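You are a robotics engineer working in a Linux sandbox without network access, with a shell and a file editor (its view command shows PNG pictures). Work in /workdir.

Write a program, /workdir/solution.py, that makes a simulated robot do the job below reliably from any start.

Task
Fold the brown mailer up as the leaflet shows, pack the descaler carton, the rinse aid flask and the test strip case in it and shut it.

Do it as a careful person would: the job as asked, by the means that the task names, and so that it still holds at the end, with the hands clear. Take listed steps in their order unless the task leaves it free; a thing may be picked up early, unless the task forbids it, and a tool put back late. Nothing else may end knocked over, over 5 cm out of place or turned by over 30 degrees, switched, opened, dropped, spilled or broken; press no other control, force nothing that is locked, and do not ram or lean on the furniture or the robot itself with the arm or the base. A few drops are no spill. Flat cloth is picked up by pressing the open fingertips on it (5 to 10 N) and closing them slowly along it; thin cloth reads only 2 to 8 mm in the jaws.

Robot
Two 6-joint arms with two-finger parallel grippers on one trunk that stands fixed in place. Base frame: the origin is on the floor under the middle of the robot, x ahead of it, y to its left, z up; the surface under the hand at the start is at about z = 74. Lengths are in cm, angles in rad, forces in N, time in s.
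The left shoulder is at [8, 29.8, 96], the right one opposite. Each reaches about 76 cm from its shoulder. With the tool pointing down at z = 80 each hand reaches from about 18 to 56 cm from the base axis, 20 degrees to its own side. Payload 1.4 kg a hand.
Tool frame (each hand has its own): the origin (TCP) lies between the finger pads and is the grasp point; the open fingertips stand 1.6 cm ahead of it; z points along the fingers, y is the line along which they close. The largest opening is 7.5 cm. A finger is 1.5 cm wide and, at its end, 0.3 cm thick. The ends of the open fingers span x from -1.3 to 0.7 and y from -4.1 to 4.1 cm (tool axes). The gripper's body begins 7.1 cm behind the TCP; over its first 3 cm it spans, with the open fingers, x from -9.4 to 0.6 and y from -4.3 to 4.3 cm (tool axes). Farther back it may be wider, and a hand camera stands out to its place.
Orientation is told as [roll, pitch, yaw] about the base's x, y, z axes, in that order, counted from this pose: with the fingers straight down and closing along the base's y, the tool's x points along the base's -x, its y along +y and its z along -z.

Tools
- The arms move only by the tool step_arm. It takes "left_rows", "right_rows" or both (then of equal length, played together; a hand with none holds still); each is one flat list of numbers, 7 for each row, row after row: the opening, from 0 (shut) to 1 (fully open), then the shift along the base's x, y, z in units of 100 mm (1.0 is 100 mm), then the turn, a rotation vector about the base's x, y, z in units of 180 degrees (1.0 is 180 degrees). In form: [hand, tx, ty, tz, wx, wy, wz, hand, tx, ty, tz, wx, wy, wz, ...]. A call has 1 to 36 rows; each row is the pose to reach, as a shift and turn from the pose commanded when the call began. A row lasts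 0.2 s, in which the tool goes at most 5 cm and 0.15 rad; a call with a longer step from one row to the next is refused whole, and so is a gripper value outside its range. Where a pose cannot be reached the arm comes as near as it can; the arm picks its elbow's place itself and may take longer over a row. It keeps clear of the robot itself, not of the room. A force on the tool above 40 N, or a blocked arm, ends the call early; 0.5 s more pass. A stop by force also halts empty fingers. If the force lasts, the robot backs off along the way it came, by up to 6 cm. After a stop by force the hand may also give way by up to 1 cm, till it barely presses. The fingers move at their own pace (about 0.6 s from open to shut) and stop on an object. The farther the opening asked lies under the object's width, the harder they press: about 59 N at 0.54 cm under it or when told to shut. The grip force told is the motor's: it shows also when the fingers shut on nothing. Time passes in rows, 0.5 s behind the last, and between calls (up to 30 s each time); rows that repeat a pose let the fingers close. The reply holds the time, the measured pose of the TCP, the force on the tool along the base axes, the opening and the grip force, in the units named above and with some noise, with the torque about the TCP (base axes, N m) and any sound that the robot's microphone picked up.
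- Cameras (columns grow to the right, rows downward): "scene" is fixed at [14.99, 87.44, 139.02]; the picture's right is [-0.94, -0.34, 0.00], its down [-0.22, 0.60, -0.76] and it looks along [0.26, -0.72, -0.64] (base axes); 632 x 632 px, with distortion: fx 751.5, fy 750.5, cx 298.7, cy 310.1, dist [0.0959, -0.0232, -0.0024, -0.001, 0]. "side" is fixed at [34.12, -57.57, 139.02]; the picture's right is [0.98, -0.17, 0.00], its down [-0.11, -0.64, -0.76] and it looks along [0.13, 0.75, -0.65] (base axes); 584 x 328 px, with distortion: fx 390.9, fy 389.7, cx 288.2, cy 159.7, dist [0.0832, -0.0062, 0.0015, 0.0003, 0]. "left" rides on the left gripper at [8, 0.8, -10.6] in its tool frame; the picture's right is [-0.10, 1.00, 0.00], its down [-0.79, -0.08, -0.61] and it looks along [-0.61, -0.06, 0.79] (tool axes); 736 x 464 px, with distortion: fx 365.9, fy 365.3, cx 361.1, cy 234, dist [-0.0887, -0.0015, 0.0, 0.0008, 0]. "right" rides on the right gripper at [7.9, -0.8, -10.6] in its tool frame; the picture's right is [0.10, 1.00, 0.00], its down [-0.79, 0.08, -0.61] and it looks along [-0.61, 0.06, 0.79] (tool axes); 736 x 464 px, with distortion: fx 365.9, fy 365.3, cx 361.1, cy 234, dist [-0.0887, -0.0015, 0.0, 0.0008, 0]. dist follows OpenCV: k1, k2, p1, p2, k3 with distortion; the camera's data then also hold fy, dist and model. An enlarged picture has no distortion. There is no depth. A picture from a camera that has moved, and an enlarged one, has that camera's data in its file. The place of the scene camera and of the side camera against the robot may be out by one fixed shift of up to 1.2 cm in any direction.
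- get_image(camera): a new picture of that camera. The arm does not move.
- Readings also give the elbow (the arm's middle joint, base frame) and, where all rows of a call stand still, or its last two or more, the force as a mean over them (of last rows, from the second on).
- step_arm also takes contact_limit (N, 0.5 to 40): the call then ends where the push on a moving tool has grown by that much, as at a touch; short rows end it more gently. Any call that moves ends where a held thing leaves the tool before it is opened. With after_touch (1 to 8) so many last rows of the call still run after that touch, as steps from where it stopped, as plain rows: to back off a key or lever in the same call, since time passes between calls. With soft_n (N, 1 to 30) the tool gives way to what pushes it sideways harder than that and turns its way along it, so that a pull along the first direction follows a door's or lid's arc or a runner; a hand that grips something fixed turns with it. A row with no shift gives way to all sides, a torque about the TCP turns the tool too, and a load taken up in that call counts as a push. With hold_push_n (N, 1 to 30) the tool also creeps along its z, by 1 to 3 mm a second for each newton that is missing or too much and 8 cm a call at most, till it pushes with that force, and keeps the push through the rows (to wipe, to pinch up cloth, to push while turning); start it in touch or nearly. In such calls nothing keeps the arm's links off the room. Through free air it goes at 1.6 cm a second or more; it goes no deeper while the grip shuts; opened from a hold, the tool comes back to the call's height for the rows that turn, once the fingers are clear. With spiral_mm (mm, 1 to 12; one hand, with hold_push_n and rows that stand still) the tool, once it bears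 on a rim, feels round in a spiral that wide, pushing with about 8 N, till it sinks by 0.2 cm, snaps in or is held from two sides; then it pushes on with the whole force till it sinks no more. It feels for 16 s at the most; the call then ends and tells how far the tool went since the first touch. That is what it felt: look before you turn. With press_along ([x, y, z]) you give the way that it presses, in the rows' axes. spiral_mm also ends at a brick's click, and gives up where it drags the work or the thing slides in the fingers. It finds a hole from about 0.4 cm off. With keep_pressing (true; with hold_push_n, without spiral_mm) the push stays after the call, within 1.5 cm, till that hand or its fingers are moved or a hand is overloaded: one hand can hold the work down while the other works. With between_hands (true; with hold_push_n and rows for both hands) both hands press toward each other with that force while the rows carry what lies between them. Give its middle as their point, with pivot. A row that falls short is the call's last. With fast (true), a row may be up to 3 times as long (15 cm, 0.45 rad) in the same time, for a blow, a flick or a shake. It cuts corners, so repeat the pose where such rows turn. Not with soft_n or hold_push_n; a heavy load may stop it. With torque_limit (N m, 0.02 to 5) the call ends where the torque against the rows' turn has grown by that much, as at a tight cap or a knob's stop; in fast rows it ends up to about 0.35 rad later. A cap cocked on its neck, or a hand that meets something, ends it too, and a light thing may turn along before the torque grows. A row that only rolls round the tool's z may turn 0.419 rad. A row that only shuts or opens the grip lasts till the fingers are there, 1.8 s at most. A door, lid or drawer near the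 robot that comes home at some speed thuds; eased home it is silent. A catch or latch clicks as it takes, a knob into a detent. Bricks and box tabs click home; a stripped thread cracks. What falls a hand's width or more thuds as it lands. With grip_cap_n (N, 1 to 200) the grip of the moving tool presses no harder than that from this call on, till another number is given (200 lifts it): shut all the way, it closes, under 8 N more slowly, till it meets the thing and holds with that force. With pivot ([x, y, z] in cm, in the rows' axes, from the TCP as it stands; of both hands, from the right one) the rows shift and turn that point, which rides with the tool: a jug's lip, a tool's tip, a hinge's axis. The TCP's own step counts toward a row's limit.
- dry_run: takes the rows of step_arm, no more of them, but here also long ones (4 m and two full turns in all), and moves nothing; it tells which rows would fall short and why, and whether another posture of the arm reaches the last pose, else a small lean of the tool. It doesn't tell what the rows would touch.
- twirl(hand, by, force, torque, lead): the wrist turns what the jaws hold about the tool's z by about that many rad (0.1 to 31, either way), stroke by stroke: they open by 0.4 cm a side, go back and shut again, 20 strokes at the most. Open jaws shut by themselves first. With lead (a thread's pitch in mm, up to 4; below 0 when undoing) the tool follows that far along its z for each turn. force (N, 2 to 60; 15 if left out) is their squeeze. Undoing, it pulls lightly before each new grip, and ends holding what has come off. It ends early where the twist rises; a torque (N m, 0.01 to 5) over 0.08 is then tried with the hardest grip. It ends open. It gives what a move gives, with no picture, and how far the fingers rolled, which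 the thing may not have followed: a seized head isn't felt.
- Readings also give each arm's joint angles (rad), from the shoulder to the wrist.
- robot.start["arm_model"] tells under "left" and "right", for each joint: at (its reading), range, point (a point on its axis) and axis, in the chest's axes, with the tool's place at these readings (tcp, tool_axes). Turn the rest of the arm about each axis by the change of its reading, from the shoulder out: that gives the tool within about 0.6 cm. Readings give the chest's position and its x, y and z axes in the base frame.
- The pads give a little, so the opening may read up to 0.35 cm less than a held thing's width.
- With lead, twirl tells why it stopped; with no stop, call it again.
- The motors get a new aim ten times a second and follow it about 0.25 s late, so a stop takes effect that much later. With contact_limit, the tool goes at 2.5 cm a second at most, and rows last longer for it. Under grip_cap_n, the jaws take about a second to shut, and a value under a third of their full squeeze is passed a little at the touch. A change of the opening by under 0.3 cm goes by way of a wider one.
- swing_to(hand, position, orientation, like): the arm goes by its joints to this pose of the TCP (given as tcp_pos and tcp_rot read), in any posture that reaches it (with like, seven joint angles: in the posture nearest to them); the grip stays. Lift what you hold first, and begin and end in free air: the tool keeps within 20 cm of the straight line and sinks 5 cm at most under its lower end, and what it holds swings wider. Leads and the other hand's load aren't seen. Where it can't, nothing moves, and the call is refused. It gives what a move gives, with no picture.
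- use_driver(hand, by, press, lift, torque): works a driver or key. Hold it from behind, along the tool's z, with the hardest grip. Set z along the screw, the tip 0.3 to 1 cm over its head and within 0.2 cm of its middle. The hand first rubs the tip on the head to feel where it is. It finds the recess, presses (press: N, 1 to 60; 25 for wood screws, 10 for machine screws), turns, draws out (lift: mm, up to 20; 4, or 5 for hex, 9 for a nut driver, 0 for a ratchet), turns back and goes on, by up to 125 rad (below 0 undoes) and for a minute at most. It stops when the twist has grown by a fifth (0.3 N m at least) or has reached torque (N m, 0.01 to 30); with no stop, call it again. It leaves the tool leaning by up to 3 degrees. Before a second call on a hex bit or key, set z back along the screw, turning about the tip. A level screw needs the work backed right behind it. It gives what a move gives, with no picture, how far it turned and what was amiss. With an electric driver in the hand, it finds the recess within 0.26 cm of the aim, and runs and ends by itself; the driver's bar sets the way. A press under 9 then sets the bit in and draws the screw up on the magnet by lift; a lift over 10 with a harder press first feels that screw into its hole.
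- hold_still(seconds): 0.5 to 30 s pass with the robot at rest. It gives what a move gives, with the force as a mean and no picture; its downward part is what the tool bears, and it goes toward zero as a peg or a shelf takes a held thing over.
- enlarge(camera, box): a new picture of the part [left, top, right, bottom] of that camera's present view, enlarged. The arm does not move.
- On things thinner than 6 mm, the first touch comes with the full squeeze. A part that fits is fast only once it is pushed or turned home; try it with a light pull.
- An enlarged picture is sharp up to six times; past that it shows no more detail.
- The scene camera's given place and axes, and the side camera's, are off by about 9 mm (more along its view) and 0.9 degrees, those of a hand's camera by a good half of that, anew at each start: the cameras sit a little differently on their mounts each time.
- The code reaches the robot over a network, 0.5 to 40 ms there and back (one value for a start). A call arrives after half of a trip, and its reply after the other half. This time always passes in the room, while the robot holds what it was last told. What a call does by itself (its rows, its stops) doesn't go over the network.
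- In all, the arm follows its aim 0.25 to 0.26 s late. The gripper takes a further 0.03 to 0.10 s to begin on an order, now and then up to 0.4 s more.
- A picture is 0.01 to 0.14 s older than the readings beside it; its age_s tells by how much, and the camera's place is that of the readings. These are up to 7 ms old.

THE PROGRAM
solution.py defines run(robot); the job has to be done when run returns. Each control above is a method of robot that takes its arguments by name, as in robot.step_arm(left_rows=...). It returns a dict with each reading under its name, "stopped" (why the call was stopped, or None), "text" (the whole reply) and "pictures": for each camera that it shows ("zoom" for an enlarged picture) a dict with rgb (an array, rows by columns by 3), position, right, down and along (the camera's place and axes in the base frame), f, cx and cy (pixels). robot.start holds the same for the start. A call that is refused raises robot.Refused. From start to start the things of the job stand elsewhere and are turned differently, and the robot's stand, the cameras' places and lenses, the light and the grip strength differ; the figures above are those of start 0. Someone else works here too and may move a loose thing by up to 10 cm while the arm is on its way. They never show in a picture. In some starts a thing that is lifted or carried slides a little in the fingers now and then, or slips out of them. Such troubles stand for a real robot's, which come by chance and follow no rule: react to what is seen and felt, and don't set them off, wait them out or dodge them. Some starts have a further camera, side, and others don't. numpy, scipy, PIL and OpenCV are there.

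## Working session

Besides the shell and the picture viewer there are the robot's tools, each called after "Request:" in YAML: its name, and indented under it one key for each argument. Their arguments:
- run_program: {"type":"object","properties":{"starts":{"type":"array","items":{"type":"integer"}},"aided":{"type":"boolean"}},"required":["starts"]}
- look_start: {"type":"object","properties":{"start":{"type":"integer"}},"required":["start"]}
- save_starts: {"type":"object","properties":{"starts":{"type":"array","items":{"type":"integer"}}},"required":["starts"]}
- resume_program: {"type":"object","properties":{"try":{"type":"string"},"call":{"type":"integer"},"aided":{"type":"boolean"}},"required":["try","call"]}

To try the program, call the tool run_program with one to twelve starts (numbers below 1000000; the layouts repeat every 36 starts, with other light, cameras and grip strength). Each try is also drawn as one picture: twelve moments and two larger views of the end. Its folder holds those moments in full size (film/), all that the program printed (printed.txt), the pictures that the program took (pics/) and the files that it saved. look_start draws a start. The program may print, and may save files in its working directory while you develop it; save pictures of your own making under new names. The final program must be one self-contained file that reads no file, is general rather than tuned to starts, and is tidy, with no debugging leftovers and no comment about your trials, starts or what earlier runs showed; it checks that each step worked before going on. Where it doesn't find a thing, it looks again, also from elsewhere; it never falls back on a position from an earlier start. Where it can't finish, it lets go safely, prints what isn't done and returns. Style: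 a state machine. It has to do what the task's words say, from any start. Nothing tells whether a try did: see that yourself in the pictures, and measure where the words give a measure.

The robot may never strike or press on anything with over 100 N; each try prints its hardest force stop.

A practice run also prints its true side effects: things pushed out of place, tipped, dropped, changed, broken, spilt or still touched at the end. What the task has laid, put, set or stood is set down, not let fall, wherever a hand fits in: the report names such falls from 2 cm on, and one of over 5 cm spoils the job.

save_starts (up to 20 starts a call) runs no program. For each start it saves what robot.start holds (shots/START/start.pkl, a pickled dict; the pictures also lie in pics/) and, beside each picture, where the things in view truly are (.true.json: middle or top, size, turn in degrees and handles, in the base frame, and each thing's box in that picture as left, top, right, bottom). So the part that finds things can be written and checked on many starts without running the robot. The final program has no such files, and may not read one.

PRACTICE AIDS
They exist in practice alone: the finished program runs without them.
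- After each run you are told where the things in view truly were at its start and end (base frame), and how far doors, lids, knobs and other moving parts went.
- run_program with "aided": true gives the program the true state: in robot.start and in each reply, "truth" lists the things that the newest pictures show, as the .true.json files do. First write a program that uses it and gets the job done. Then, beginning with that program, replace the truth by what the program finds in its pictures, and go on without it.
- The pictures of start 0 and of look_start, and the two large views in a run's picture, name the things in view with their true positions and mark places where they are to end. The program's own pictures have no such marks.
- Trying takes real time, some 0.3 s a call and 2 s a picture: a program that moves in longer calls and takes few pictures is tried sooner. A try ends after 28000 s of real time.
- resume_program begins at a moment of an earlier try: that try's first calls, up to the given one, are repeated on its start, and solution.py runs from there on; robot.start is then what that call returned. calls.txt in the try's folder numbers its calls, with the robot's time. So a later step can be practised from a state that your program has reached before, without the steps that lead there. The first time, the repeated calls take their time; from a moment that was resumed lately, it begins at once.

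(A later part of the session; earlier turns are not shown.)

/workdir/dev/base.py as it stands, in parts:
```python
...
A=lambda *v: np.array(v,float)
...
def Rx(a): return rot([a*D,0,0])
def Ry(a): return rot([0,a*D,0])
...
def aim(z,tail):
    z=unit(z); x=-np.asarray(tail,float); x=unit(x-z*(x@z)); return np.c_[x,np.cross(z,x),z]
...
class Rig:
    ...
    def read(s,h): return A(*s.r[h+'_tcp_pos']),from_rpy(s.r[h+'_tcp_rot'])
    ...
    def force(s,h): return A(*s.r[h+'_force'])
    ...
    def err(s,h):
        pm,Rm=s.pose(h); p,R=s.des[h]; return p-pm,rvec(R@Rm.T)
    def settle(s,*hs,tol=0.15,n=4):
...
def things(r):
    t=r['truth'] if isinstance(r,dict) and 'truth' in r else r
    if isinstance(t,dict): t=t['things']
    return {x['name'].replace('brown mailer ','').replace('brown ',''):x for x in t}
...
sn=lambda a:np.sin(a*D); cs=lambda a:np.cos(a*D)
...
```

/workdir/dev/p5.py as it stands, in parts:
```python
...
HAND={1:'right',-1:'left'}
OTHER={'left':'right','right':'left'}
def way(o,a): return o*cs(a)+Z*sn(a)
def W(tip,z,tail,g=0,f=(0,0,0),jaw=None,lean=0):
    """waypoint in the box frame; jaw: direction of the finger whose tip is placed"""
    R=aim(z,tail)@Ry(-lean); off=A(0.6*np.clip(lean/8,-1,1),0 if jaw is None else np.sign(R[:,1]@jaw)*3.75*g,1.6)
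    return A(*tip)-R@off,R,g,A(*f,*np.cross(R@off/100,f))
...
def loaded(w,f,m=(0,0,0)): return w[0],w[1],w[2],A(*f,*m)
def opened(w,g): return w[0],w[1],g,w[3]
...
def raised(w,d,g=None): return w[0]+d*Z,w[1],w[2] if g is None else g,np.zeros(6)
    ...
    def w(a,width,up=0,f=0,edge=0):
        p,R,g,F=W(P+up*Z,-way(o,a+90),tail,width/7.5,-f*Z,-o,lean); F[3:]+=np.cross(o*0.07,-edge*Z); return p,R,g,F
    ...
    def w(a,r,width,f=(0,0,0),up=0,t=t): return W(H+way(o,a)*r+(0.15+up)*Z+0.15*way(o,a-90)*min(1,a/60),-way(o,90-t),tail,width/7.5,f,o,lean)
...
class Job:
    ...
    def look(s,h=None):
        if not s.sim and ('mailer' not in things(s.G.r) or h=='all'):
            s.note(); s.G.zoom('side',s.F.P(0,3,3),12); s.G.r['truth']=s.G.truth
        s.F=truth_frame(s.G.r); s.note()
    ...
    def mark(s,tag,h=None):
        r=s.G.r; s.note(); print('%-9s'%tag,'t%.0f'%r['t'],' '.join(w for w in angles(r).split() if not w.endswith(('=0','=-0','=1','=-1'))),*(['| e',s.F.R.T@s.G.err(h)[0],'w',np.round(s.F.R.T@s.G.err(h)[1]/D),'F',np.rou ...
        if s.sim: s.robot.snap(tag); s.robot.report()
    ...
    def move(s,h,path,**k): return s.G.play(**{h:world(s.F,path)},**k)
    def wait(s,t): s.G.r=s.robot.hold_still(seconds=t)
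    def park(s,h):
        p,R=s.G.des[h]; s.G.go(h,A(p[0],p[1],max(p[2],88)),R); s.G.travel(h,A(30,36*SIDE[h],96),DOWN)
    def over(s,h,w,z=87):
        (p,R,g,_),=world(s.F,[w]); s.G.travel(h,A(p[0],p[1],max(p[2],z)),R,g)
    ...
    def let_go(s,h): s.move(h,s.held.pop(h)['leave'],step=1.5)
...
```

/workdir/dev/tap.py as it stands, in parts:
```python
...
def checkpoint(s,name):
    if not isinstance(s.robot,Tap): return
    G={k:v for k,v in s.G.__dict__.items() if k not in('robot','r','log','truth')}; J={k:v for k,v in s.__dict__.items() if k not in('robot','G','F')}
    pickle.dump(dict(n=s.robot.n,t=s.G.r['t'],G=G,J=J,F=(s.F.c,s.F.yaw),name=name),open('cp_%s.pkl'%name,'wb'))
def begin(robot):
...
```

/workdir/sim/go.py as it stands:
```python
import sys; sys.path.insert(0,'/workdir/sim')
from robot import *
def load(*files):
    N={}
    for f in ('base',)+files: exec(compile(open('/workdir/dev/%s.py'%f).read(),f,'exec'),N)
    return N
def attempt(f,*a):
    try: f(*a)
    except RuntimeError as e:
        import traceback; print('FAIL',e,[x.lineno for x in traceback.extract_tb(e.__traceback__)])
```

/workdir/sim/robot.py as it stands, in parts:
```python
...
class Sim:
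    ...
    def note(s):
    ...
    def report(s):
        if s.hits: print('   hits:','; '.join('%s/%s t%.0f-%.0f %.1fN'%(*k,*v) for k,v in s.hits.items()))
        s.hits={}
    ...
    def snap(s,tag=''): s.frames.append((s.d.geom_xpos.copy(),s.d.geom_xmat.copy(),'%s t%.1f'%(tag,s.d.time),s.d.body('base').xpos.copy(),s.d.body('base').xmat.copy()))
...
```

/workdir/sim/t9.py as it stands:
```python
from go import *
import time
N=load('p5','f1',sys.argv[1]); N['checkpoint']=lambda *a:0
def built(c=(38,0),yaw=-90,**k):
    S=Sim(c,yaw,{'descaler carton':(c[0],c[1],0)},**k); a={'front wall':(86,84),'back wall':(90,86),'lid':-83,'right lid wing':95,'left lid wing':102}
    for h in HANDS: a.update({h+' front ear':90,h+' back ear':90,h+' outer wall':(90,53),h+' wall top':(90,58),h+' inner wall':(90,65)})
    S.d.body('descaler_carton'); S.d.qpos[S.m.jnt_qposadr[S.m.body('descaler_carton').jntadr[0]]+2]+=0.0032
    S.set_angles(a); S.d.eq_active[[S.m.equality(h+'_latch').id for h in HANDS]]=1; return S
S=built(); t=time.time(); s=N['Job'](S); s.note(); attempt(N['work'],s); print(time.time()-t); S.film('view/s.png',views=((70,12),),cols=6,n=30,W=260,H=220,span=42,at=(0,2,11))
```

```bash
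cd /workdir; ls runs/003*/pics runs/004*/pics pics | head -60; cat shots/20/pics/*scene*.true.json | head -80; ls shots/20 shots/20/pics
```

```text
pics:

runs/003_start0/pics:
002_zoom.png
006_zoom.png
009_left.png
{"time_s": 0.0, "things": [{"name": "brown mailer", "centre": [41.6, -2.1, 74.1], "size": [19.6, 10.8, 0.3], "yaw": -83.0, "tilt": 0, "foot_top_z": [74.0, 74.3], "box": [210, 299, 301, 366]}, {"name": "descaler carton", "centre": [42.7, -38.3, 74.9], "size": [8.5, 5.0, 1.8], "yaw": -108.0, "tilt": 0, "foot_top_z": [74.0, 75.8], "box": [305, 429, 336, 474]}, {"name": "brown mailer inside", "top": [42.0, -2.0, 74.3], "size": [15.2, 8.1], "yaw": -83.0}, {"name": "rinse aid flask", "centre": [62.6, 20.5, 75.0], "size": [9.1, 4.6, 2.0], "yaw": 138.0, "tilt": 0, "foot_top_z": [74.0, 76.0], "box": [299, 245, 341, 266]}, {"name": "test strip case", "centre": [63.7, -33.5, 74.8], "size": [7.6, 4.4, 1.6], "yaw": 97.0, "tilt": 0, "foot_top_z": [74.0, 75.6], "box": [404, 388, 448, 426]}, {"name": "brown mailer right front ear", "centre": [34.5, -15.0, 74.1], "handles": [[35.1, -16.7, 74.1]], "moves": "turns", "axis": [-0.99, -0.12, 0.0], "pivot": [33.9, -12.6, 74.1], "now": -0.0, "shut_open": [90.0, 0.0], "box": [214, 365, 255, 389]}, {"name": "brown mailer front wall", "centre": [32.9, -3.2, 74.1], "moves": "turns", "axis": [-0.12, 0.99, 0.0], "pivot": [36.3, -2.8, 74.1], "now": -0.0, "shut_open": [90.0, 0.0], "box": [178, 312, 247, 376]}, {"name": "brown mailer right outer wall", "centre": [43.3, -15.3, 74.1], "moves": "turns", "axis": [-0.99, -0.12, 0.0], "pivot": [42.8, -11.8, 74.1], "now": -0.0, "shut_open": [90.0, 0.0], "box": [247, 352, 318, 389]}, {"name": "brown mailer right wall top", "centre": [43.7, -19.0, 74.1], "moves": "turns", "axis": [-0.99, -0.12, 0.0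], "pivot": [43.7, -18.7, 74.1], "now": 0.0, "shut_open": [90.0, 0.0], "box": [264, 373, 316, 390]}, {"name": "brown mailer right inner wall", "centre": [44.2, -22.7, 74.1], "handles": [[44.5, -25.4, 74.1]], "moves": "turns", "axis": [-0.99, -0.12, 0.0], "pivot": [43.8, -19.4, 74.1], "now": 0.0, "shut_open": [90.0, 0.0], "box": [265, 375, 332, 413]}, {"name": "brown mailer right back ear", "centre": [51.7, -12.8, 74.1], "handles": [[51.6, -14.7, 74.1]], "moves": "turns", "axis": [-0.99, -0.12, 0.0], "pivot": [51.7, -10.4, 74.1], "now": 0.0, "shut_open": [90.0, 0.0], "box": [302, 342, 337, 365]}, {"name": "brown mailer left inner wall", "centre": [39.1, 18.6, 74.1], "handles": [[38.7, 21.2, 74.1]], "moves": "turns", "axis": [0.99, 0.12, 0.0], "pivot": [39.5, 15.2, 74.1], "now": 0.0, "shut_open": [90.0, 0.0], "box": [190, 269, 245, 292]}, {"name": "cream pot", "centre": [63.3, 61.0, 77.1], "size": [4.8, 4.6, 5.8], "yaw": 90.0, "tilt": 180, "foot_top_z": [74.2, 80.0], "box": [262, 171, 279, 183]}, {"name": "brown mailer left front ear", "centre": [31.5, 8.6, 74.1], "handles": [[31.7, 10.5, 74.1]], "moves": "turns", "axis": [0.99, 0.12, 0.0], "pivot": [31.6, 6.2, 74.1], "now": -0.0, "shut_open": [90.0, 0.0], "box": [177, 300, 210, 320]}, {"name": "brown mailer back wall", "centre": [50.4, -1.0, 74.1], "moves": "turns", "axis": [0.12, -0.99, 0.0], "pivot": [47.0, -1.4, 74.1], "now": -0.0, "shut_open": [90.0, 0.0], "box": [261, 292, 333, 351]}, {"name": "brown mailer left wall top", "centre": [39.5, 14.9, 74.1], "moves": "turns", "axis": [0.99, 0.12, 0.0], "pivot": [39.6, 14.5, 74.1], "now": 0.0, "shut_open": [90.0, 0.0], "box": [210, 281, 246, 292]}]}shots/20:
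pics
start.pkl

shots/20/pics:
000_left.json
000_left.png
000_left.true.json
000_right.json
000_right.png
000_right.true.json
000_scene.json
000_scene.png
000_scene.true.json
000_side.json
000_side.png
000_side.true.jsonls: cannot access 'runs/004*/pics': No such file or directory
```

View /workdir/runs/003_start0/pics/002_zoom.png

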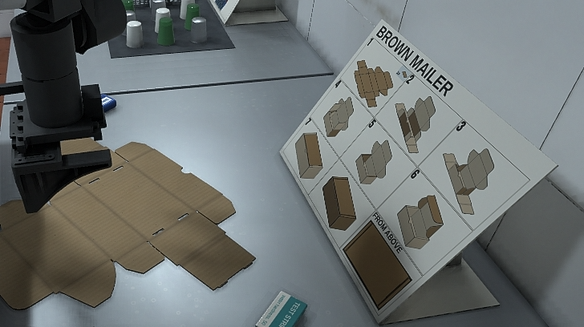

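View /workdir/runs/003_start0/pics/006_zoom.png

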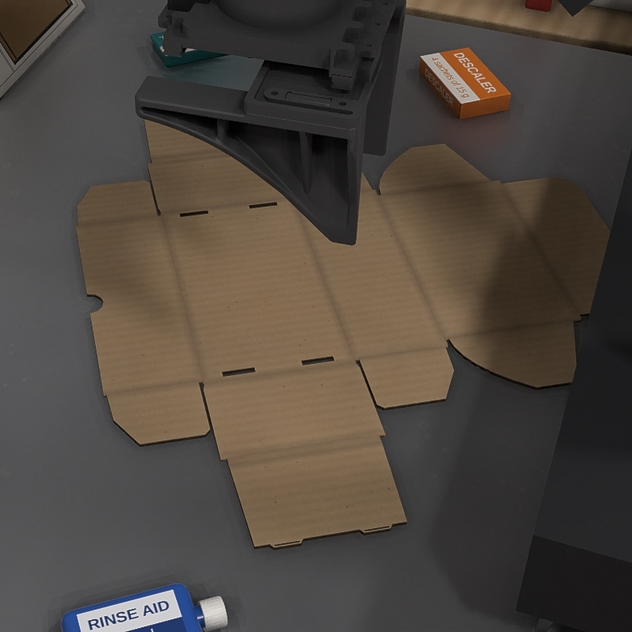

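```bash
cd /workdir
cat > dev/e28.py <<'E'
LH=A(0,5.39,7.06)
def lid_point(L,K=0,r=0,u=10.46,out=0.15):
    return LH+u*way(Y,90+L)+r*way(Y,90+L+K)-out*way(Y,180+L+K)
def corner_at(k,x,z,f=0,i=0,fy=0):
    p,R,g,_=W(A(k*x,0,z),-way(k*X,45),Y,1.6/7.5,jaw=k*X,lean=22); F=-f*Z-i*k*X+fy*Y; return p,R,g,A(*F,*np.cross((A(k*9.5,0,7)-p)/100,F))
def corner(s,k,N=20):
    h=HAND[k]; w=lambda *a:corner_at(k,*a)
    s.over(h,w(11,11),87); s.move(h,[w(11,9),w(10.6,6.9)],hold=1,free=True); s.G.settle(h); s.move(h,[w(10,6.0,3,1),w(10,5.9,N,4)],step=0.4,hold=1); s.mark('corner',h)
    s.held[h]=dict(leave=[w(10,5.9),w(10.8,7.5),w(14,12)])
def slant(k,tilt,rho,spin):
    z=Rx(rho)@-way(k*X,90-tilt); return z,Y*cs(spin)+way(k*X,180-tilt)*sn(spin)
def rod(k,L,tilt=62,rho=0,spin=0,lean=10,F=2,down=0,back=0):
    z,tail=slant(k,tilt,rho,spin); R=aim(z,tail)@Ry(-lean); n=way(Y,L+6); C=lid_point(L,6,3.2,out=0.95+down)+k*(8.35+back)*X; p=C+0.4*R[:,2]; f=-F*n
    return p,R,0,A(*f,*np.cross((C-p)/100,f))
def tip_on(k,L,K,r,x,tilt,rho,spin,width=0,F=0,ft=0,off=0):
    z,tail=slant(k,tilt,rho,spin); n=way(Y,L+K); P=lid_point(L,K,r,out=0.15+off)+k*x*X
    return W(P+0.15*n+0.3*(n@Z)*Z,z,tail,width/7.5,-F*n+ft*way(Y,90+L+K),-Y if width else None)
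def shut(s,k,L0):
    h=HAND[k]; first=rod(k,L0,F=0,down=0.8,back=4)
    s.over(h,raised(first,3),84); s.move(h,[first,rod(k,L0,F=0,down=0.8)],hold=1,free=True); s.mark('under',h)
    for L in (-80,-65,-50,-35,-20,-5,10): s.move(h,[rod(k,L)],step=1); s.mark('rod %d'%L,h)
    for st in ((25,6,4,6,58,0,15,0,2),(45,6,4.2,4,48,0,45,0,2),(62,6,4.5,1,38,0,75,0,2),(78,6,4.5,-2,28,5,90,0,2)):
        s.move(h,[tip_on(k,*st)],step=1); s.mark('L%d K%d'%st[:2],h)
    checkpoint(s,'down')
    for L,K,rho,wd,F,ft in ((84,10,15,7,3,0),(84,30,22,7.2,6,0),(80,52,28,7,6,0),(72,76,30,6.5,6,-1),(60,95,28,6,6,0),(50,105,24,6,6,0),(48,113,22,5.7,6,1),(55,112,26,5.5,6,2),(62,107,30,5.2,5,3)):
        s.move(h,[tip_on(k,L,K,4.5,-2,25,rho,90,wd,F,ft)],step=1); s.mark('L%d K%d'%(L,K),h)
    checkpoint(s,'entered')
    def top(L,F=0,up=0,rho=30,wd=7.5,u=7.2):
        z,tail=slant(k,20,rho,90); return W(lid_point(L,u=u,out=0.35+up)-k*2*X,z,tail,wd/7.5,-F*way(Y,L),Y)
    s.move(h,[top(62,4),top(68,6,rho=18)],step=1); s.mark('pressing',h); s.let_go(OTHER[h]); s.park(OTHER[h])
    for L,F,rho in ((80,7,3),(90,8,-3),(90,16,-3)): s.move(h,[top(L,F,rho=rho,u=8)],step=1); s.mark('press %d'%L,h)
    s.wait(12); s.mark('held',h); s.move(h,[top(90,rho=-3,u=8),top(90,0,6,0,u=8)],step=1); s.park(h); s.look('all'); s.mark('shut'); s.wait(20); s.look('all'); s.mark('later')
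def work(s):
    if s.sim: s.park('left'); s.park('right')
    corner(s,-1); checkpoint(s,'corner'); shut(s,1,s.ang.get('lid',-86))
def run(robot): work(begin(robot))
E
sim/run sim/t9.py e28
```

```text
corner    t11 [36.5, -0.7, 79.1] y-87 t31 BW=88 FW=85 LBE=90 LFE=90 LIW=91 LLW=102 LOW=90 LWT=88 L=-87 RBE=90 RFE=90 RIW=94 RLW=95 ROW=90 RWT=86 | e [0.24 2.15 2.15] w [ 5. -2.  0.] F [ 0.  3. 11.] g 1.61 1.0
under     t15 [36.4, 2.0, 81.6] y-81 t50 BW=87 FW=85 LBE=90 LFE=90 LIW=92 LLW=102 LOW=89 LWT=88 L=-84 RBE=90 RFE=90 RIW=94 RLW=95 ROW=90 RWT=86 | e [ 0.09 -0.02 -0.12] w [-0.  0. -0.] F [ 1. 15. -1.] g 0.08 0
   hits: left_mid1/left_outer_wall t11-15 9.0N; left_mid-1/descaler_carton t11-11 1.4N
rod -80   t16 [36.3, 2.1, 81.5] y-81 t49 BW=87 FW=85 LBE=90 LFE=90 LIW=92 LLW=102 LOW=89 LWT=88 L=-84 RBE=90 RFE=90 RIW=94 RLW=95 ROW=90 RWT=86 | e [ 0.16 -0.22 -0.91] w [-1. -1. -0.] F [ 1. 20. -3.] g 0.08 0
   hits: left_mid1/left_outer_wall t15-16 6.5N
rod -65   t17 [36.2, 2.2, 81.4] y-81 t48 BW=87 FW=85 LBE=90 LFE=90 LIW=93 LLW=102 LOW=89 LWT=88 L=-84 RBE=90 RFE=90 RIW=94 RLW=95 ROW=90 RWT=86 | e [ 0.18  0.02 -0.76] w [-0. -1. -0.] F [ 1. 19. -2.] g 0.08 0
   hits: left_mid1/left_outer_wall t16-17 5.7N; left_mid-1/descaler_carton t17-17 1.0N
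rod -50   t19 [36.1, 2.3, 81.3] y-81 t47 BW=87 FW=85 LBE=90 LFE=90 LIW=93 LLW=102 LOW=89 LWT=88 L=-84 RBE=90 RFE=90 RIW=94 RLW=95 ROW=90 RWT=86 | e [ 0.23  0.27 -0.55] w [ 1. -1. -0.] F [ 1. 17. -1.] g 0.08 0
   hits: left_mid1/left_outer_wall t18-19 5.5N; left_mid-1/descaler_carton t18-18 1.3N
rod -35   t20 [35.9, 2.4, 81.2] y-82 t46 BW=86 FW=85 LBE=90 LFE=90 LIW=94 LLW=102 LOW=89 LWT=86 L=-84 RBE=90 RFE=90 RIW=94 RLW=95 ROW=90 RWT=86 | e [ 0.24  0.51 -0.34] w [ 1. -1. -1.] F [ 2. 16. -0.] g 0.08 0
   hits: left_mid1/left_outer_wall t19-20 4.8N; left_mid-1/descaler_carton t19-20 0.9N
rod -20   t21 [35.6, 2.6, 81.0] y-83 t45 BW=86 FW=85 LBE=89 LFE=89 LIW=94 LLW=102 LOW=89 LWT=86 L=-84 RBE=90 RFE=90 RIW=94 RLW=95 ROW=90 RWT=86 | e [ 0.23  0.68 -0.21] w [ 2. -1. -1.] F [ 2. 15.  0.] g 0.08 0
   hits: left_mid1/left_outer_wall t20-21 3.1N; left_mid-1/descaler_carton t20-21 0.9N
rod -5    t23 [34.9, 3.0, 80.6] y-87 t41 BW=86 FW=85 LBE=89 LFE=89 LIW=94 LLW=102 LOW=89 LWT=86 L=-84 RBE=90 RFE=90 RIW=94 RLW=95 ROW=90 RWT=86 | e [0.17 0.77 0.05] w [ 2. -1. -1.] F [ 2. 14.  0.] g 0.08 0
   hits: left_mid-1/descaler_carton t21-22 1.1N
rod 10    t24 [34.3, 3.3, 80.3] y-89 t39 BW=86 FW=85 LBE=90 LFE=90 LIW=94 LLW=102 LOW=90 LWT=87 L=-85 RBE=90 RFE=90 RIW=94 RLW=95 ROW=90 RWT=86 | e [0.1  0.82 0.3 ] w [ 2. -0. -1.] F [ 2. 13. -0.] g 0.08 0
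   hits: left_mid1/left_outer_wall t23-23 1.0N; left_mid-1/left_inner_wall t23-23 1.1N; left_mid-1/descaler_carton t23-24 0.3N
L25 K6    t25 [34.2, 3.5, 80.2] y-88 t38 BW=86 FW=85 LBE=90 LFE=90 LIW=94 LLW=102 LOW=90 LWT=87 L=-85 RBE=90 RFE=90 RIW=94 RLW=95 ROW=90 RWT=86 | e [-0.03  0.73  0.38] w [ 2.  1. -0.] F [-0. -0. -6.] g 0.08 0
   hits: left_mid1/left_outer_wall t24-25 0.7N; left_mid-1/left_inner_wall t24-25 0.9N; left_mid-1/descaler_carton t24-25 0.6N
L45 K6    t27 [34.1, 3.7, 80.1] y-88 t38 BW=85 FW=85 LBE=90 LFE=90 LIW=94 LLW=102 LOW=90 LWT=87 L=-85 RBE=90 RFE=90 RIW=94 RLW=95 ROW=90 RWT=86 | e [-0.35  0.92  0.61] w [ 3.  1. -0.] F [-2. 12.  1.] g 0.08 0
   hits: left_mid1/left_outer_wall t26-27 1.2N; left_tail-1/left_inner_wall t26-27 1.3N; left_mid-1/descaler_carton t26-27 0.4N
L62 K6    t29 [33.9, 4.2, 79.6] y-88 t34 BW=85 FW=85 LBE=90 LFE=90 LIW=92 LLW=102 LOW=90 LWT=88 L=-85 RBE=91 RFE=91 RIW=94 RLW=95 ROW=90 RWT=86 | e [-1.44  0.4   0.14] w [2. 3. 2.] F [1. 8. 7.] g 0.08 0
   hits: left_mid1/left_outer_wall t27-29 5.0N; left_tail-1/left_inner_wall t27-29 6.0N; left_mid-1/descaler_carton t27-29 0.5N; left_tail-1/left_lid_wing t28-28 0.2N
L78 K6    t30 [34.5, 4.2, 78.5] y-85 t26 BW=85 FW=85 LBE=90 LFE=89 LIW=91 LLW=106 LOW=89 LWT=88 L=-86 RBE=91 RFE=91 RIW=94 RLW=95 ROW=91 RWT=85 | e [-5.82 -2.12 -1.66] w [-5. 11.  7.] F [25. -7. 20.] g 0.06 0
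   hits: left_mid1/left_outer_wall t29-29 7.8N; left_tail-1/left_inner_wall t29-30 16.4N; left_mid-1/descaler_carton t29-30 0.6N; left_tail-1/left_lid_wing t30-30 0.6N; left_mid-1/left_inner_wall t30-30 7.5N
  !! 31.8 force stop
L84 K10   t32 [34.6, 4.4, 78.7] y-84 t28 BW=85 FW=85 LBE=90 LFE=90 LIW=92 LLW=109 LOW=89 LWT=87 L=-88 RBE=90 RFE=90 RIW=94 RLW=95 ROW=90 RWT=86 | e [0. 0. 0.] w [0. 0. 0.] F [ 0. -0.  0.] g 7.0 0
   hits: left_tail-1/left_lid_wing t31-32 1.3N; left_mid-1/left_inner_wall t31-31 9.5N; left_tail-1/left_inner_wall t31-32 11.8N; left_mid-1/descaler_carton t31-31 0.5N; right_mid1/right_outer_wall t31-32 9.3N
  !! 33.9 force stop
L84 K30   t34 [35.3, 4.7, 78.4] y-80 t26 BW=84 FW=85 LBE=90 LFE=90 LIW=92 LLW=116 LOW=89 LWT=88 L=-88 RBE=91 RFE=91 RIW=94 RLW=95 ROW=90 RWT=85 | e [0. 0. 0.] w [0. 0. 0.] F [ 1. -1.  0.] g 7.17 0
   hits: left_tail-1/left_lid_wing t32-34 2.3N; left_tail-1/left_inner_wall t32-34 10.9N; left_mid-1/descaler_carton t32-34 0.3N; right_mid1/right_outer_wall t32-34 38.5N; left_mid-1/left_inner_wall t32-34 25.9N
  !! 36.2 force stop
L80 K52   t36 [35.9, 5.0, 78.3] y-77 t25 BW=84 FW=85 LBE=90 LFE=90 LIW=92 LLW=120 LOW=89 LWT=87 L=-90 RBE=91 RFE=91 RIW=95 RLW=95 ROW=90 RWT=85 | e [0. 0. 0.] w [0. 0. 0.] F [ 1. -1.  0.] g 7.01 0
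   hits: left_tail-1/left_lid_wing t34-36 4.4N; left_mid-1/left_inner_wall t34-36 29.0N; left_tail-1/left_inner_wall t34-36 4.9N; left_mid-1/descaler_carton t34-36 0.4N; right_mid1/right_outer_wall t34-36 37.8N
L72 K76   t39 [36.6, 5.5, 78.3] y-75 t25 BW=84 FW=85 LBE=90 LFE=90 LIW=94 LLW=124 LOW=89 LWT=85 L=-92 RBE=92 RFE=92 RIW=95 RLW=95 ROW=91 RWT=84 | e [-6.98 -5.12 -4.58] w [-13.  11.  12.] F [25. -7. 32.] g 6.46 0
   hits: left_tail-1/left_lid_wing t36-39 4.6N; left_mid-1/left_inner_wall t36-39 10.3N; left_tail-1/left_inner_wall t36-37 3.5N; left_mid-1/descaler_carton t36-39 0.2N; right_mid1/right_outer_wall t36-39 34.0N
L60 K95   t40 [36.6, 6.0, 79.1] y-75 t30 BW=84 FW=85 LBE=90 LFE=90 LIW=94 LLW=140 LOW=90 LWT=85 L=-95 RBE=92 RFE=92 RIW=95 RLW=95 ROW=91 RWT=84 | e [-5.24 -3.98 -3.46] w [-9.  8.  8.] F [21. -8. 12.] g 5.98 0
   hits: left_tail-1/left_lid_wing t39-40 5.0N; left_mid-1/left_inner_wall t39-39 7.8N; left_mid-1/descaler_carton t39-40 0.3N; right_mid1/right_outer_wall t39-40 29.9N
L50 K105  t40 [36.7, 6.1, 79.2] y-75 t31 BW=84 FW=85 LBE=91 LFE=90 LIW=95 LLW=142 LOW=90 LWT=85 L=-96 RBE=91 RFE=91 RIW=95 RLW=95 ROW=91 RWT=84 | e [-4.74 -2.97 -1.79] w [-6.  8.  6.] F [ 22. -12.  12.] g 5.99 0
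   hits: left_mid1/left_outer_wall t40-41 0.8N; left_tail1/left_outer_wall t40-41 2.2N; left_tail-1/left_lid_wing t40-41 4.9N; left_mid-1/descaler_carton t40-41 0.5N; right_mid1/right_outer_wall t40-41 18.8N
L48 K113  t41 [36.8, 6.1, 79.1] y-75 t31 BW=84 FW=85 LBE=90 LFE=90 LIW=94 LLW=140 LOW=90 LWT=85 L=-96 RBE=91 RFE=91 RIW=95 RLW=95 ROW=91 RWT=84 | e [-4.81 -2.57 -1.42] w [-5.  8.  5.] F [ 22. -13.  12.] g 5.69 0
   hits: left_tail1/left_outer_wall t41-41 2.0N; left_tail-1/left_lid_wing t41-41 4.8N; left_mid-1/descaler_carton t41-41 0.2N; right_mid1/right_outer_wall t41-41 17.8N
L55 K112  t42 [37.0, 6.0, 78.8] y-74 t28 BW=84 FW=85 LBE=90 LFE=90 LIW=94 LLW=132 LOW=90 LWT=85 L=-95 RBE=92 RFE=92 RIW=95 RLW=95 ROW=91 RWT=84 | e [-5.6  -3.68 -2.32] w [-7.  9.  8.] F [ 9.  5. 14.] g 5.48 0
   hits: left_tail1/left_outer_wall t41-41 1.8N; left_tail-1/left_lid_wing t41-42 4.6N; left_mid-1/descaler_carton t41-42 0.2N; right_mid1/right_outer_wall t41-42 21.3N
L62 K107  t43 [37.2, 5.9, 78.5] y-74 t26 BW=84 FW=85 LBE=90 LFE=90 LIW=95 LLW=125 LOW=89 LWT=85 L=-94 RBE=92 RFE=92 RIW=95 RLW=95 ROW=91 RWT=84 | e [-6.22 -4.67 -3.27] w [-10.   9.  11.] F [12.  6. 17.] g 5.16 0
   hits: left_tail-1/left_lid_wing t42-43 4.2N; right_mid1/right_outer_wall t42-43 25.1N; left_mid-1/left_inner_wall t43-43 2.8N; left_mid-1/descaler_carton t43-43 0.2N
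  !! 43.9 force stop
pressing  t44 [36.7, 5.8, 78.6] y-77 t27 BW=84 FW=85 LBE=90 LFE=90 LIW=94 LLW=109 LOW=90 LWT=85 L=-89 RBE=89 RFE=90 RIW=95 RLW=95 ROW=89 RWT=85 | e [0. 0. 0.] w [0. 0. 0.] F [-4.  2.  3.] g 7.5 0
   hits: left_tail-1/left_lid_wing t43-43 4.0N; left_mid-1/descaler_carton t43-43 0.3N; right_mid1/right_outer_wall t43-44 36.5N
press 80  t53 [39.8, 10.0, 74.1] y-75 t0 BW=84 FW=85 LBE=90 LFE=90 LIW=94 LLW=102 LOW=90 LWT=86 L=-85 RBE=90 RFE=90 RIW=94 RLW=95 ROW=90 RWT=86 | e [-1.71  2.39  2.37] w [6. 3. 1.] F [10. -8.  1.] g 7.5 0
   hits: left_tail-1/left_lid_wing t44-45 1.4N; left_mid-1/left_inner_wall t44-48 21.6N; left_mid-1/descaler_carton t44-48 0.4N; right_mid1/right_outer_wall t44-46 8.2N; right_tail1/right_outer_wall t46-48 9.2N; left_tail-1/left_inner_wall t48-48 6.0N
press 90  t54 [39.7, 10.0, 74.1] y-75 t0 BW=84 FW=85 LBE=90 LFE=90 LIW=94 LLW=102 LOW=90 LWT=86 L=-85 RBE=90 RFE=90 RIW=94 RLW=95 ROW=90 RWT=86 | e [-1.57  1.72  2.38] w [5. 3. 1.] F [  8. -10.   1.] g 7.5 0
press 90  t55 [39.7, 10.0, 74.1] y-75 t0 BW=84 FW=85 LBE=90 LFE=90 LIW=94 LLW=102 LOW=90 LWT=86 L=-85 RBE=90 RFE=90 RIW=94 RLW=95 ROW=90 RWT=86 | e [-2.78  2.94  3.81] w [8. 7. 1.] F [ 0. -2.  4.] g 7.5 0.0
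held      t67 [39.1, 9.8, 74.1] y-76 t0 BW=84 FW=85 LBE=90 LFE=90 LIW=94 LLW=102 LOW=90 LWT=86 L=-85 RBE=90 RFE=90 RIW=94 RLW=95 ROW=90 RWT=86 | e [-2.8   2.95  3.81] w [8. 7. 1.] F [ 0. -2.  4.] g 7.5 0.0
shut      t75 [38.9, 9.7, 74.1] y-75 t0 BW=84 FW=85 LBE=90 LFE=90 LIW=94 LLW=102 LOW=90 LWT=86 L=-85 RBE=90 RFE=90 RIW=94 RLW=95 ROW=90 RWT=86
later     t95 [37.9, 9.4, 74.1] y-76 t0 BW=84 FW=85 LBE=90 LFE=90 LIW=94 LLW=102 LOW=90 LWT=86 L=-85 RBE=90 RFE=90 RIW=94 RLW=95 ROW=90 RWT=86
12.266235828399658
```

View /workdir/view/s.png

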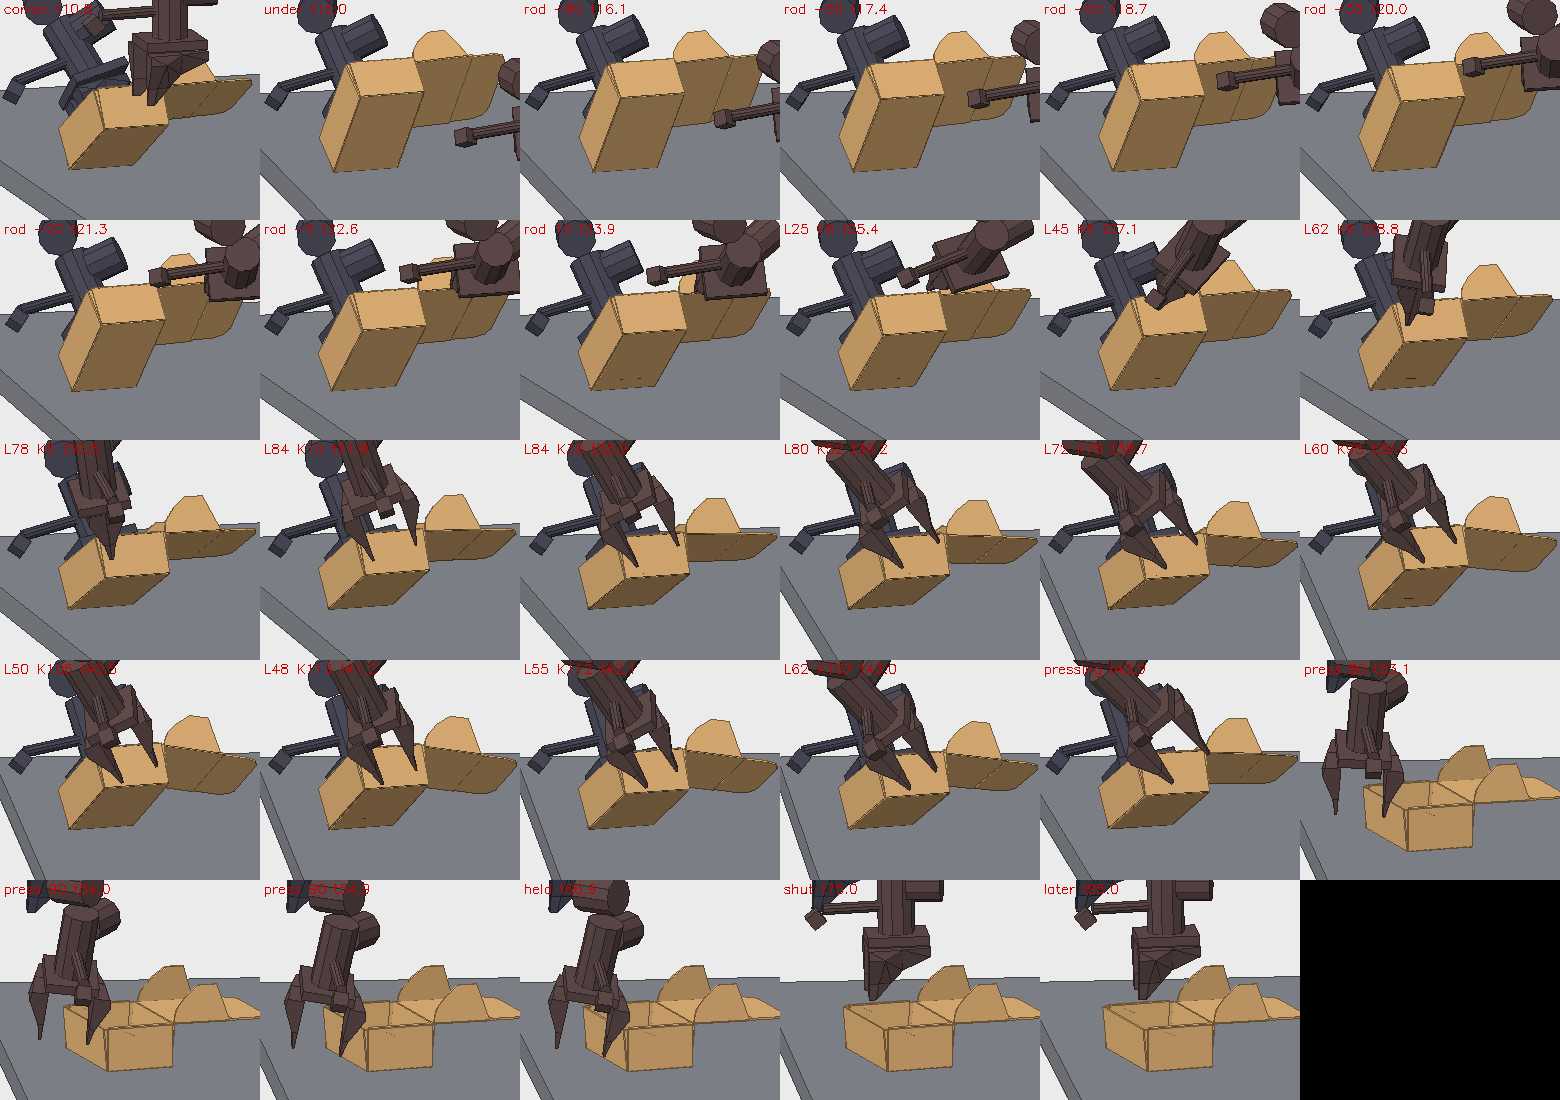

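```bash
cd /workdir
python3 - <<'E'
s=open('/workdir/dev/e28.py').read()
a=s.index('def corner_at'); b=s.index('def slant')
s=s[:a]+'''def brief(s,tag,h):
    r=s.G.r; s.note(); a=s.ang; m=things(r).get('mailer',{})
    print('%-9s t%.0f'%(tag,r['t']),m.get('centre'),m.get('yaw'),m.get('tilt'),' '.join('%s%.0f'%(n,a.get(k,-999)) for n,k in (('L','lid'),('K','tuck flap'),('FW','front wall'),('lw','left lid wing'),('rw','right lid wing'))),'e',np.round(s.F.R.T@s.G.err(h)[0],1),'F',np.round(s.F.R.T@s.G.force(h)))
    if s.sim: s.robot.snap(tag); s.robot.report()
def corner(s,k,lean=55):
    h=HAND[k]; g=W(A(k*9.48,-2.6,5.0),-Z,Y,0,lean=lean)
    s.over(h,raised(g,6,0.4),87); s.move(h,[raised(g,6,0.4),opened(g,0.4)],hold=1,free=True); s.G.settle(h); s.move(h,[g],hold=3); s.move(h,[loaded(g,-4*Z)]); brief(s,'corner',h)
    up=(g[0]+A(0,-3,3),g[1],0.3,g[3]); s.held[h]=dict(leave=[g,opened(g,0.25),opened(g,0.25),up,(up[0]+A(k*9,0,2),up[1],0.3,g[3])])
def stop(s,k):
    h=HAND[k]; w=lambda x,y,z,f=0:W(A(k*x,y,z),-way(k*X,38),Y,0,-f*Y,lean=-4)
    s.move(h,[w(19,0,10),w(14,8.5,6),w(3,8.5,3),w(3,5.7,3,2)],step=2); brief(s,'stop',h); s.held[h]=dict(leave=[w(3,8,3),w(16,9,10)])
'''+s[b:]
s=s.replace("s.mark(","brief(s,").replace("brief(s,'shut')","brief(s,'shut',h)").replace("brief(s,'later')","brief(s,'later',h)")
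s=s.replace("for L in (-80,-65,-50,-35,-20,-5,10)","for L in (-75,-50,-25,0)")
s=s.replace('''    for st in ((25,6,4,6,58,0,15,0,2),(45,6,4.2,4,48,0,45,0,2),(62,6,4.5,1,38,0,75,0,2),(78,6,4.5,-2,28,5,90,0,2)):
        s.move(h,[tip_on(k,*st)],step=1); brief(s,'L%d K%d'%st[:2],h)
''','''    for st in ((20,6,3.5,6,60,0,10,0,2),(38,6,3.5,3,52,0,35,0,2),None,(52,6,4,2,44,0,60,0,2,1),(66,6,4.5,0,36,0,80,0,2),(78,6,4.5,-2,28,5,90,0,2)):
        if st is None: s.let_go(OTHER[h]); brief(s,'free',h); continue
        s.move(h,[tip_on(k,*st)],step=1); brief(s,'L%d K%d'%st[:2],h)
    stop(s,-k)
''')
open('/workdir/dev/e28.py','w').write(s)
s=open('/workdir/sim/t9.py').read()
s=s.replace("S=Sim(c,yaw,{'descaler carton':(c[0],c[1],0)},**k)","import model; model.ITEMS['descaler carton']=((8.5,5,1.8),0.15,'.9 .4 .1 1'); S=Sim(c,yaw,{'descaler carton':(c[0],c[1],yaw)},**k)").replace('c=(38,0)','c=(39.6,0)').replace("views=((70,12),)","views=((-80,12),)")
open('/workdir/sim/t9.py','w').write(s)
E
sim/run sim/t9.py e28 | cut -c1-200
```

```text
corner    t10 [39.3, -0.0, 74.1] -89 0 L-86 K-0 FW85 lw102 rw95 e [ 0. -0. -0.] F [ 1. -0. 12.]
   hits: left_mid1/left_outer_wall t8-10 26.4N; left_mid-1/left_inner_wall t8-10 11.9N
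under     t15 [39.4, 0.1, 74.1] -89 0 L-86 K-0 FW85 lw102 rw95 e [0.1 0.1 0.1] F [ 1. 28. -4.]
   hits: left_mid1/left_outer_wall t10-15 24.2N; left_mid-1/left_inner_wall t10-15 20.6N
rod -75   t16 [39.6, 0.3, 74.1] -89 0 L-69 K0 FW85 lw102 rw95 e [ 0.1 -0.1 -0.7] F [ 1. 24. -3.]
   hits: left_mid1/left_outer_wall t15-16 22.1N; left_mid-1/left_inner_wall t15-16 13.1N
rod -50   t18 [39.7, 0.5, 74.2] -88 0 L-50 K1 FW84 lw102 rw95 e [-0.1  0.1 -0.4] F [ 2. 20. -1.]
   hits: left_mid1/left_outer_wall t16-18 24.9N; left_mid-1/left_inner_wall t16-18 22.9N
rod -25   t19 [39.6, 0.4, 74.1] -89 0 L-24 K1 FW84 lw102 rw95 e [-0.1  0.2 -0.1] F [ 3. 17.  0.]
   hits: left_mid1/left_outer_wall t18-19 25.4N; left_mid-1/left_inner_wall t18-19 16.8N
rod 0     t21 [39.4, 0.1, 74.2] -90 0 L-1 K2 FW84 lw102 rw95 e [-0.   0.3  0.1] F [ 2. 15.  0.]
   hits: left_mid1/left_outer_wall t20-21 26.2N; left_mid-1/left_inner_wall t20-21 19.8N
L20 K6    t23 [39.2, -0.1, 74.2] -90 0 L20 K2 FW84 lw102 rw95 e [-0.   0.1  0.2] F [-1.  1. -5.]
   hits: left_mid1/left_outer_wall t21-23 25.7N; left_mid-1/left_inner_wall t21-23 22.4N
L38 K6    t24 [39.1, -0.2, 74.2] -90 0 L36 K3 FW84 lw102 rw95 e [-0.1 -0.2 -0.2] F [-1. 14.  3.]
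   hits: left_mid1/left_outer_wall t23-24 26.0N; left_mid-1/left_inner_wall t23-24 22.6N; left_tail-1/tuck_flap t24-24 1.0N
free      t28 [38.1, -0.2, 77.4] -93 37 L-14 K0 FW84 lw102 rw95 e [0.  0.2 0.1] F [-2.  9.  1.]
   hits: left_mid1/left_outer_wall t25-25 15.5N; left_tail-1/tuck_flap t25-26 1.6N; left_mid-1/left_inner_wall t25-25 19.6N; left_mid-1/front_wall t25-25 0.2N; left_mid-1/left_lid_wing t25-26 0.2N
L52 K6    t29 [36.7, -0.2, 78.7] -93 57 L-17 K0 FW84 lw102 rw95 e [-0.3  1.2  0.6] F [-4. 12.  1.]
L66 K6    t30 [33.9, 0.0, 79.5] -93 88 L-16 K0 FW88 lw102 rw95 e [-0.6  0.7  0.7] F [1. 0. 6.]
L78 K6    t32 [33.7, 0.1, 79.5] -93 90 L-16 K0 FW90 lw102 rw95 e [-1.   0.6 -1. ] F [ 15. -11.  11.]
stop      t38 [33.8, 0.3, 79.5] -93 90 L-16 K0 FW90 lw102 rw95 e [-0.1  1.1  0.2] F [ 0. 16. -4.]
L84 K10   t39 [33.9, 0.4, 79.5] -93 90 L-16 K0 FW90 lw102 rw95 e [-0.  -0.1 -2.8] F [ 6. -2. 26.]
L84 K30   t40 [34.0, 0.6, 79.5] -94 90 L-16 K0 FW90 lw102 rw95 e [ 0.3 -0.  -4.5] F [ 4. -4. 34.]
L80 K52   t41 [36.6, 1.2, 79.3] -95 74 L-17 K0 FW90 lw102 rw95 e [ 0.9 -3.5 -5.9] F [ 4. -2. 19.]
L72 K76   t42 [37.5, 1.2, 79.0] -95 65 L-5 K0 FW88 lw102 rw95 e [ 0.8 -4.3 -5.2] F [ 9. -8.  8.]
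   hits: right_mid1/lid t41-42 1.5N
L60 K95   t43 [35.1, 1.4, 79.5] -95 89 L-16 K0 FW89 lw102 rw95 e [-0.2 -2.7 -2.8] F [ 8. -8.  1.]
   hits: right_mid1/lid t42-42 0.2N
L50 K105  t44 [35.1, 1.4, 79.5] -95 89 L-16 K0 FW89 lw102 rw95 e [-0.4 -2.6 -0.9] F [ 8. -9.  0.]
L48 K113  t44 [35.1, 1.4, 79.5] -95 89 L-16 K0 FW90 lw102 rw95 e [-0.5 -2.6 -0.7] F [  8. -10.   0.]
L55 K112  t45 [35.0, 1.4, 79.5] -95 90 L-16 K0 FW90 lw102 rw95 e [-0.8 -2.3 -0.5] F [-8.  9. -1.]
L62 K107  t46 [35.0, 1.4, 79.5] -95 90 L-16 K0 FW90 lw102 rw95 e [-0.9 -2.9 -1.9] F [-6.  9.  4.]
   hits: right_mid1/back_wall t45-46 5.2N
pressing  t47 [29.8, 3.1, 79.5] -96 90 L-16 K0 FW90 lw102 rw95 e [ 0.8 -0.5 -0.6] F [ 8. -4.  7.]
   hits: right_mid1/back_wall t46-47 8.2N; right_mid1/base t47-47 7.2N
press 80  t54 [26.9, 1.9, 79.5] -103 90 L-16 K0 FW90 lw102 rw95 e [-1.3  1.5  1.8] F [ 8. -8.  2.]
   hits: right_mid1/base t48-55 7.6N
press 90  t55 [26.8, 1.9, 79.5] -104 90 L-16 K0 FW90 lw102 rw95 e [-1.8  1.7  2.2] F [  8. -10.   1.]
   hits: right_mid1/base t55-55 4.2N
press 90  t56 [26.2, 1.8, 79.5] -106 90 L-16 K0 FW90 lw102 rw95 e [-2.9  2.5  3.6] F [ 1. -1.  4.]
   hits: right_mid1/base t56-56 1.3N
held      t68 [26.1, 1.7, 79.5] -106 90 L-16 K0 FW90 lw102 rw95 e [-3.1  2.7  3.7] F [ 1. -0.  4.]
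   hits: right_mid1/base t57-68 1.1N
shut      t76 [26.1, 1.7, 79.5] -106 90 L-16 K0 FW90 lw102 rw95 e [ 0.  -0.1 -0. ] F [-2. 12.  3.]
   hits: right_mid1/base t69-69 0.6N
later     t96 [26.1, 1.7, 79.5] -106 90 L-16 K0 FW90 lw102 rw95 e [ 0. -0. -0.] F [-2. 11.  3.]
12.226770639419556
```

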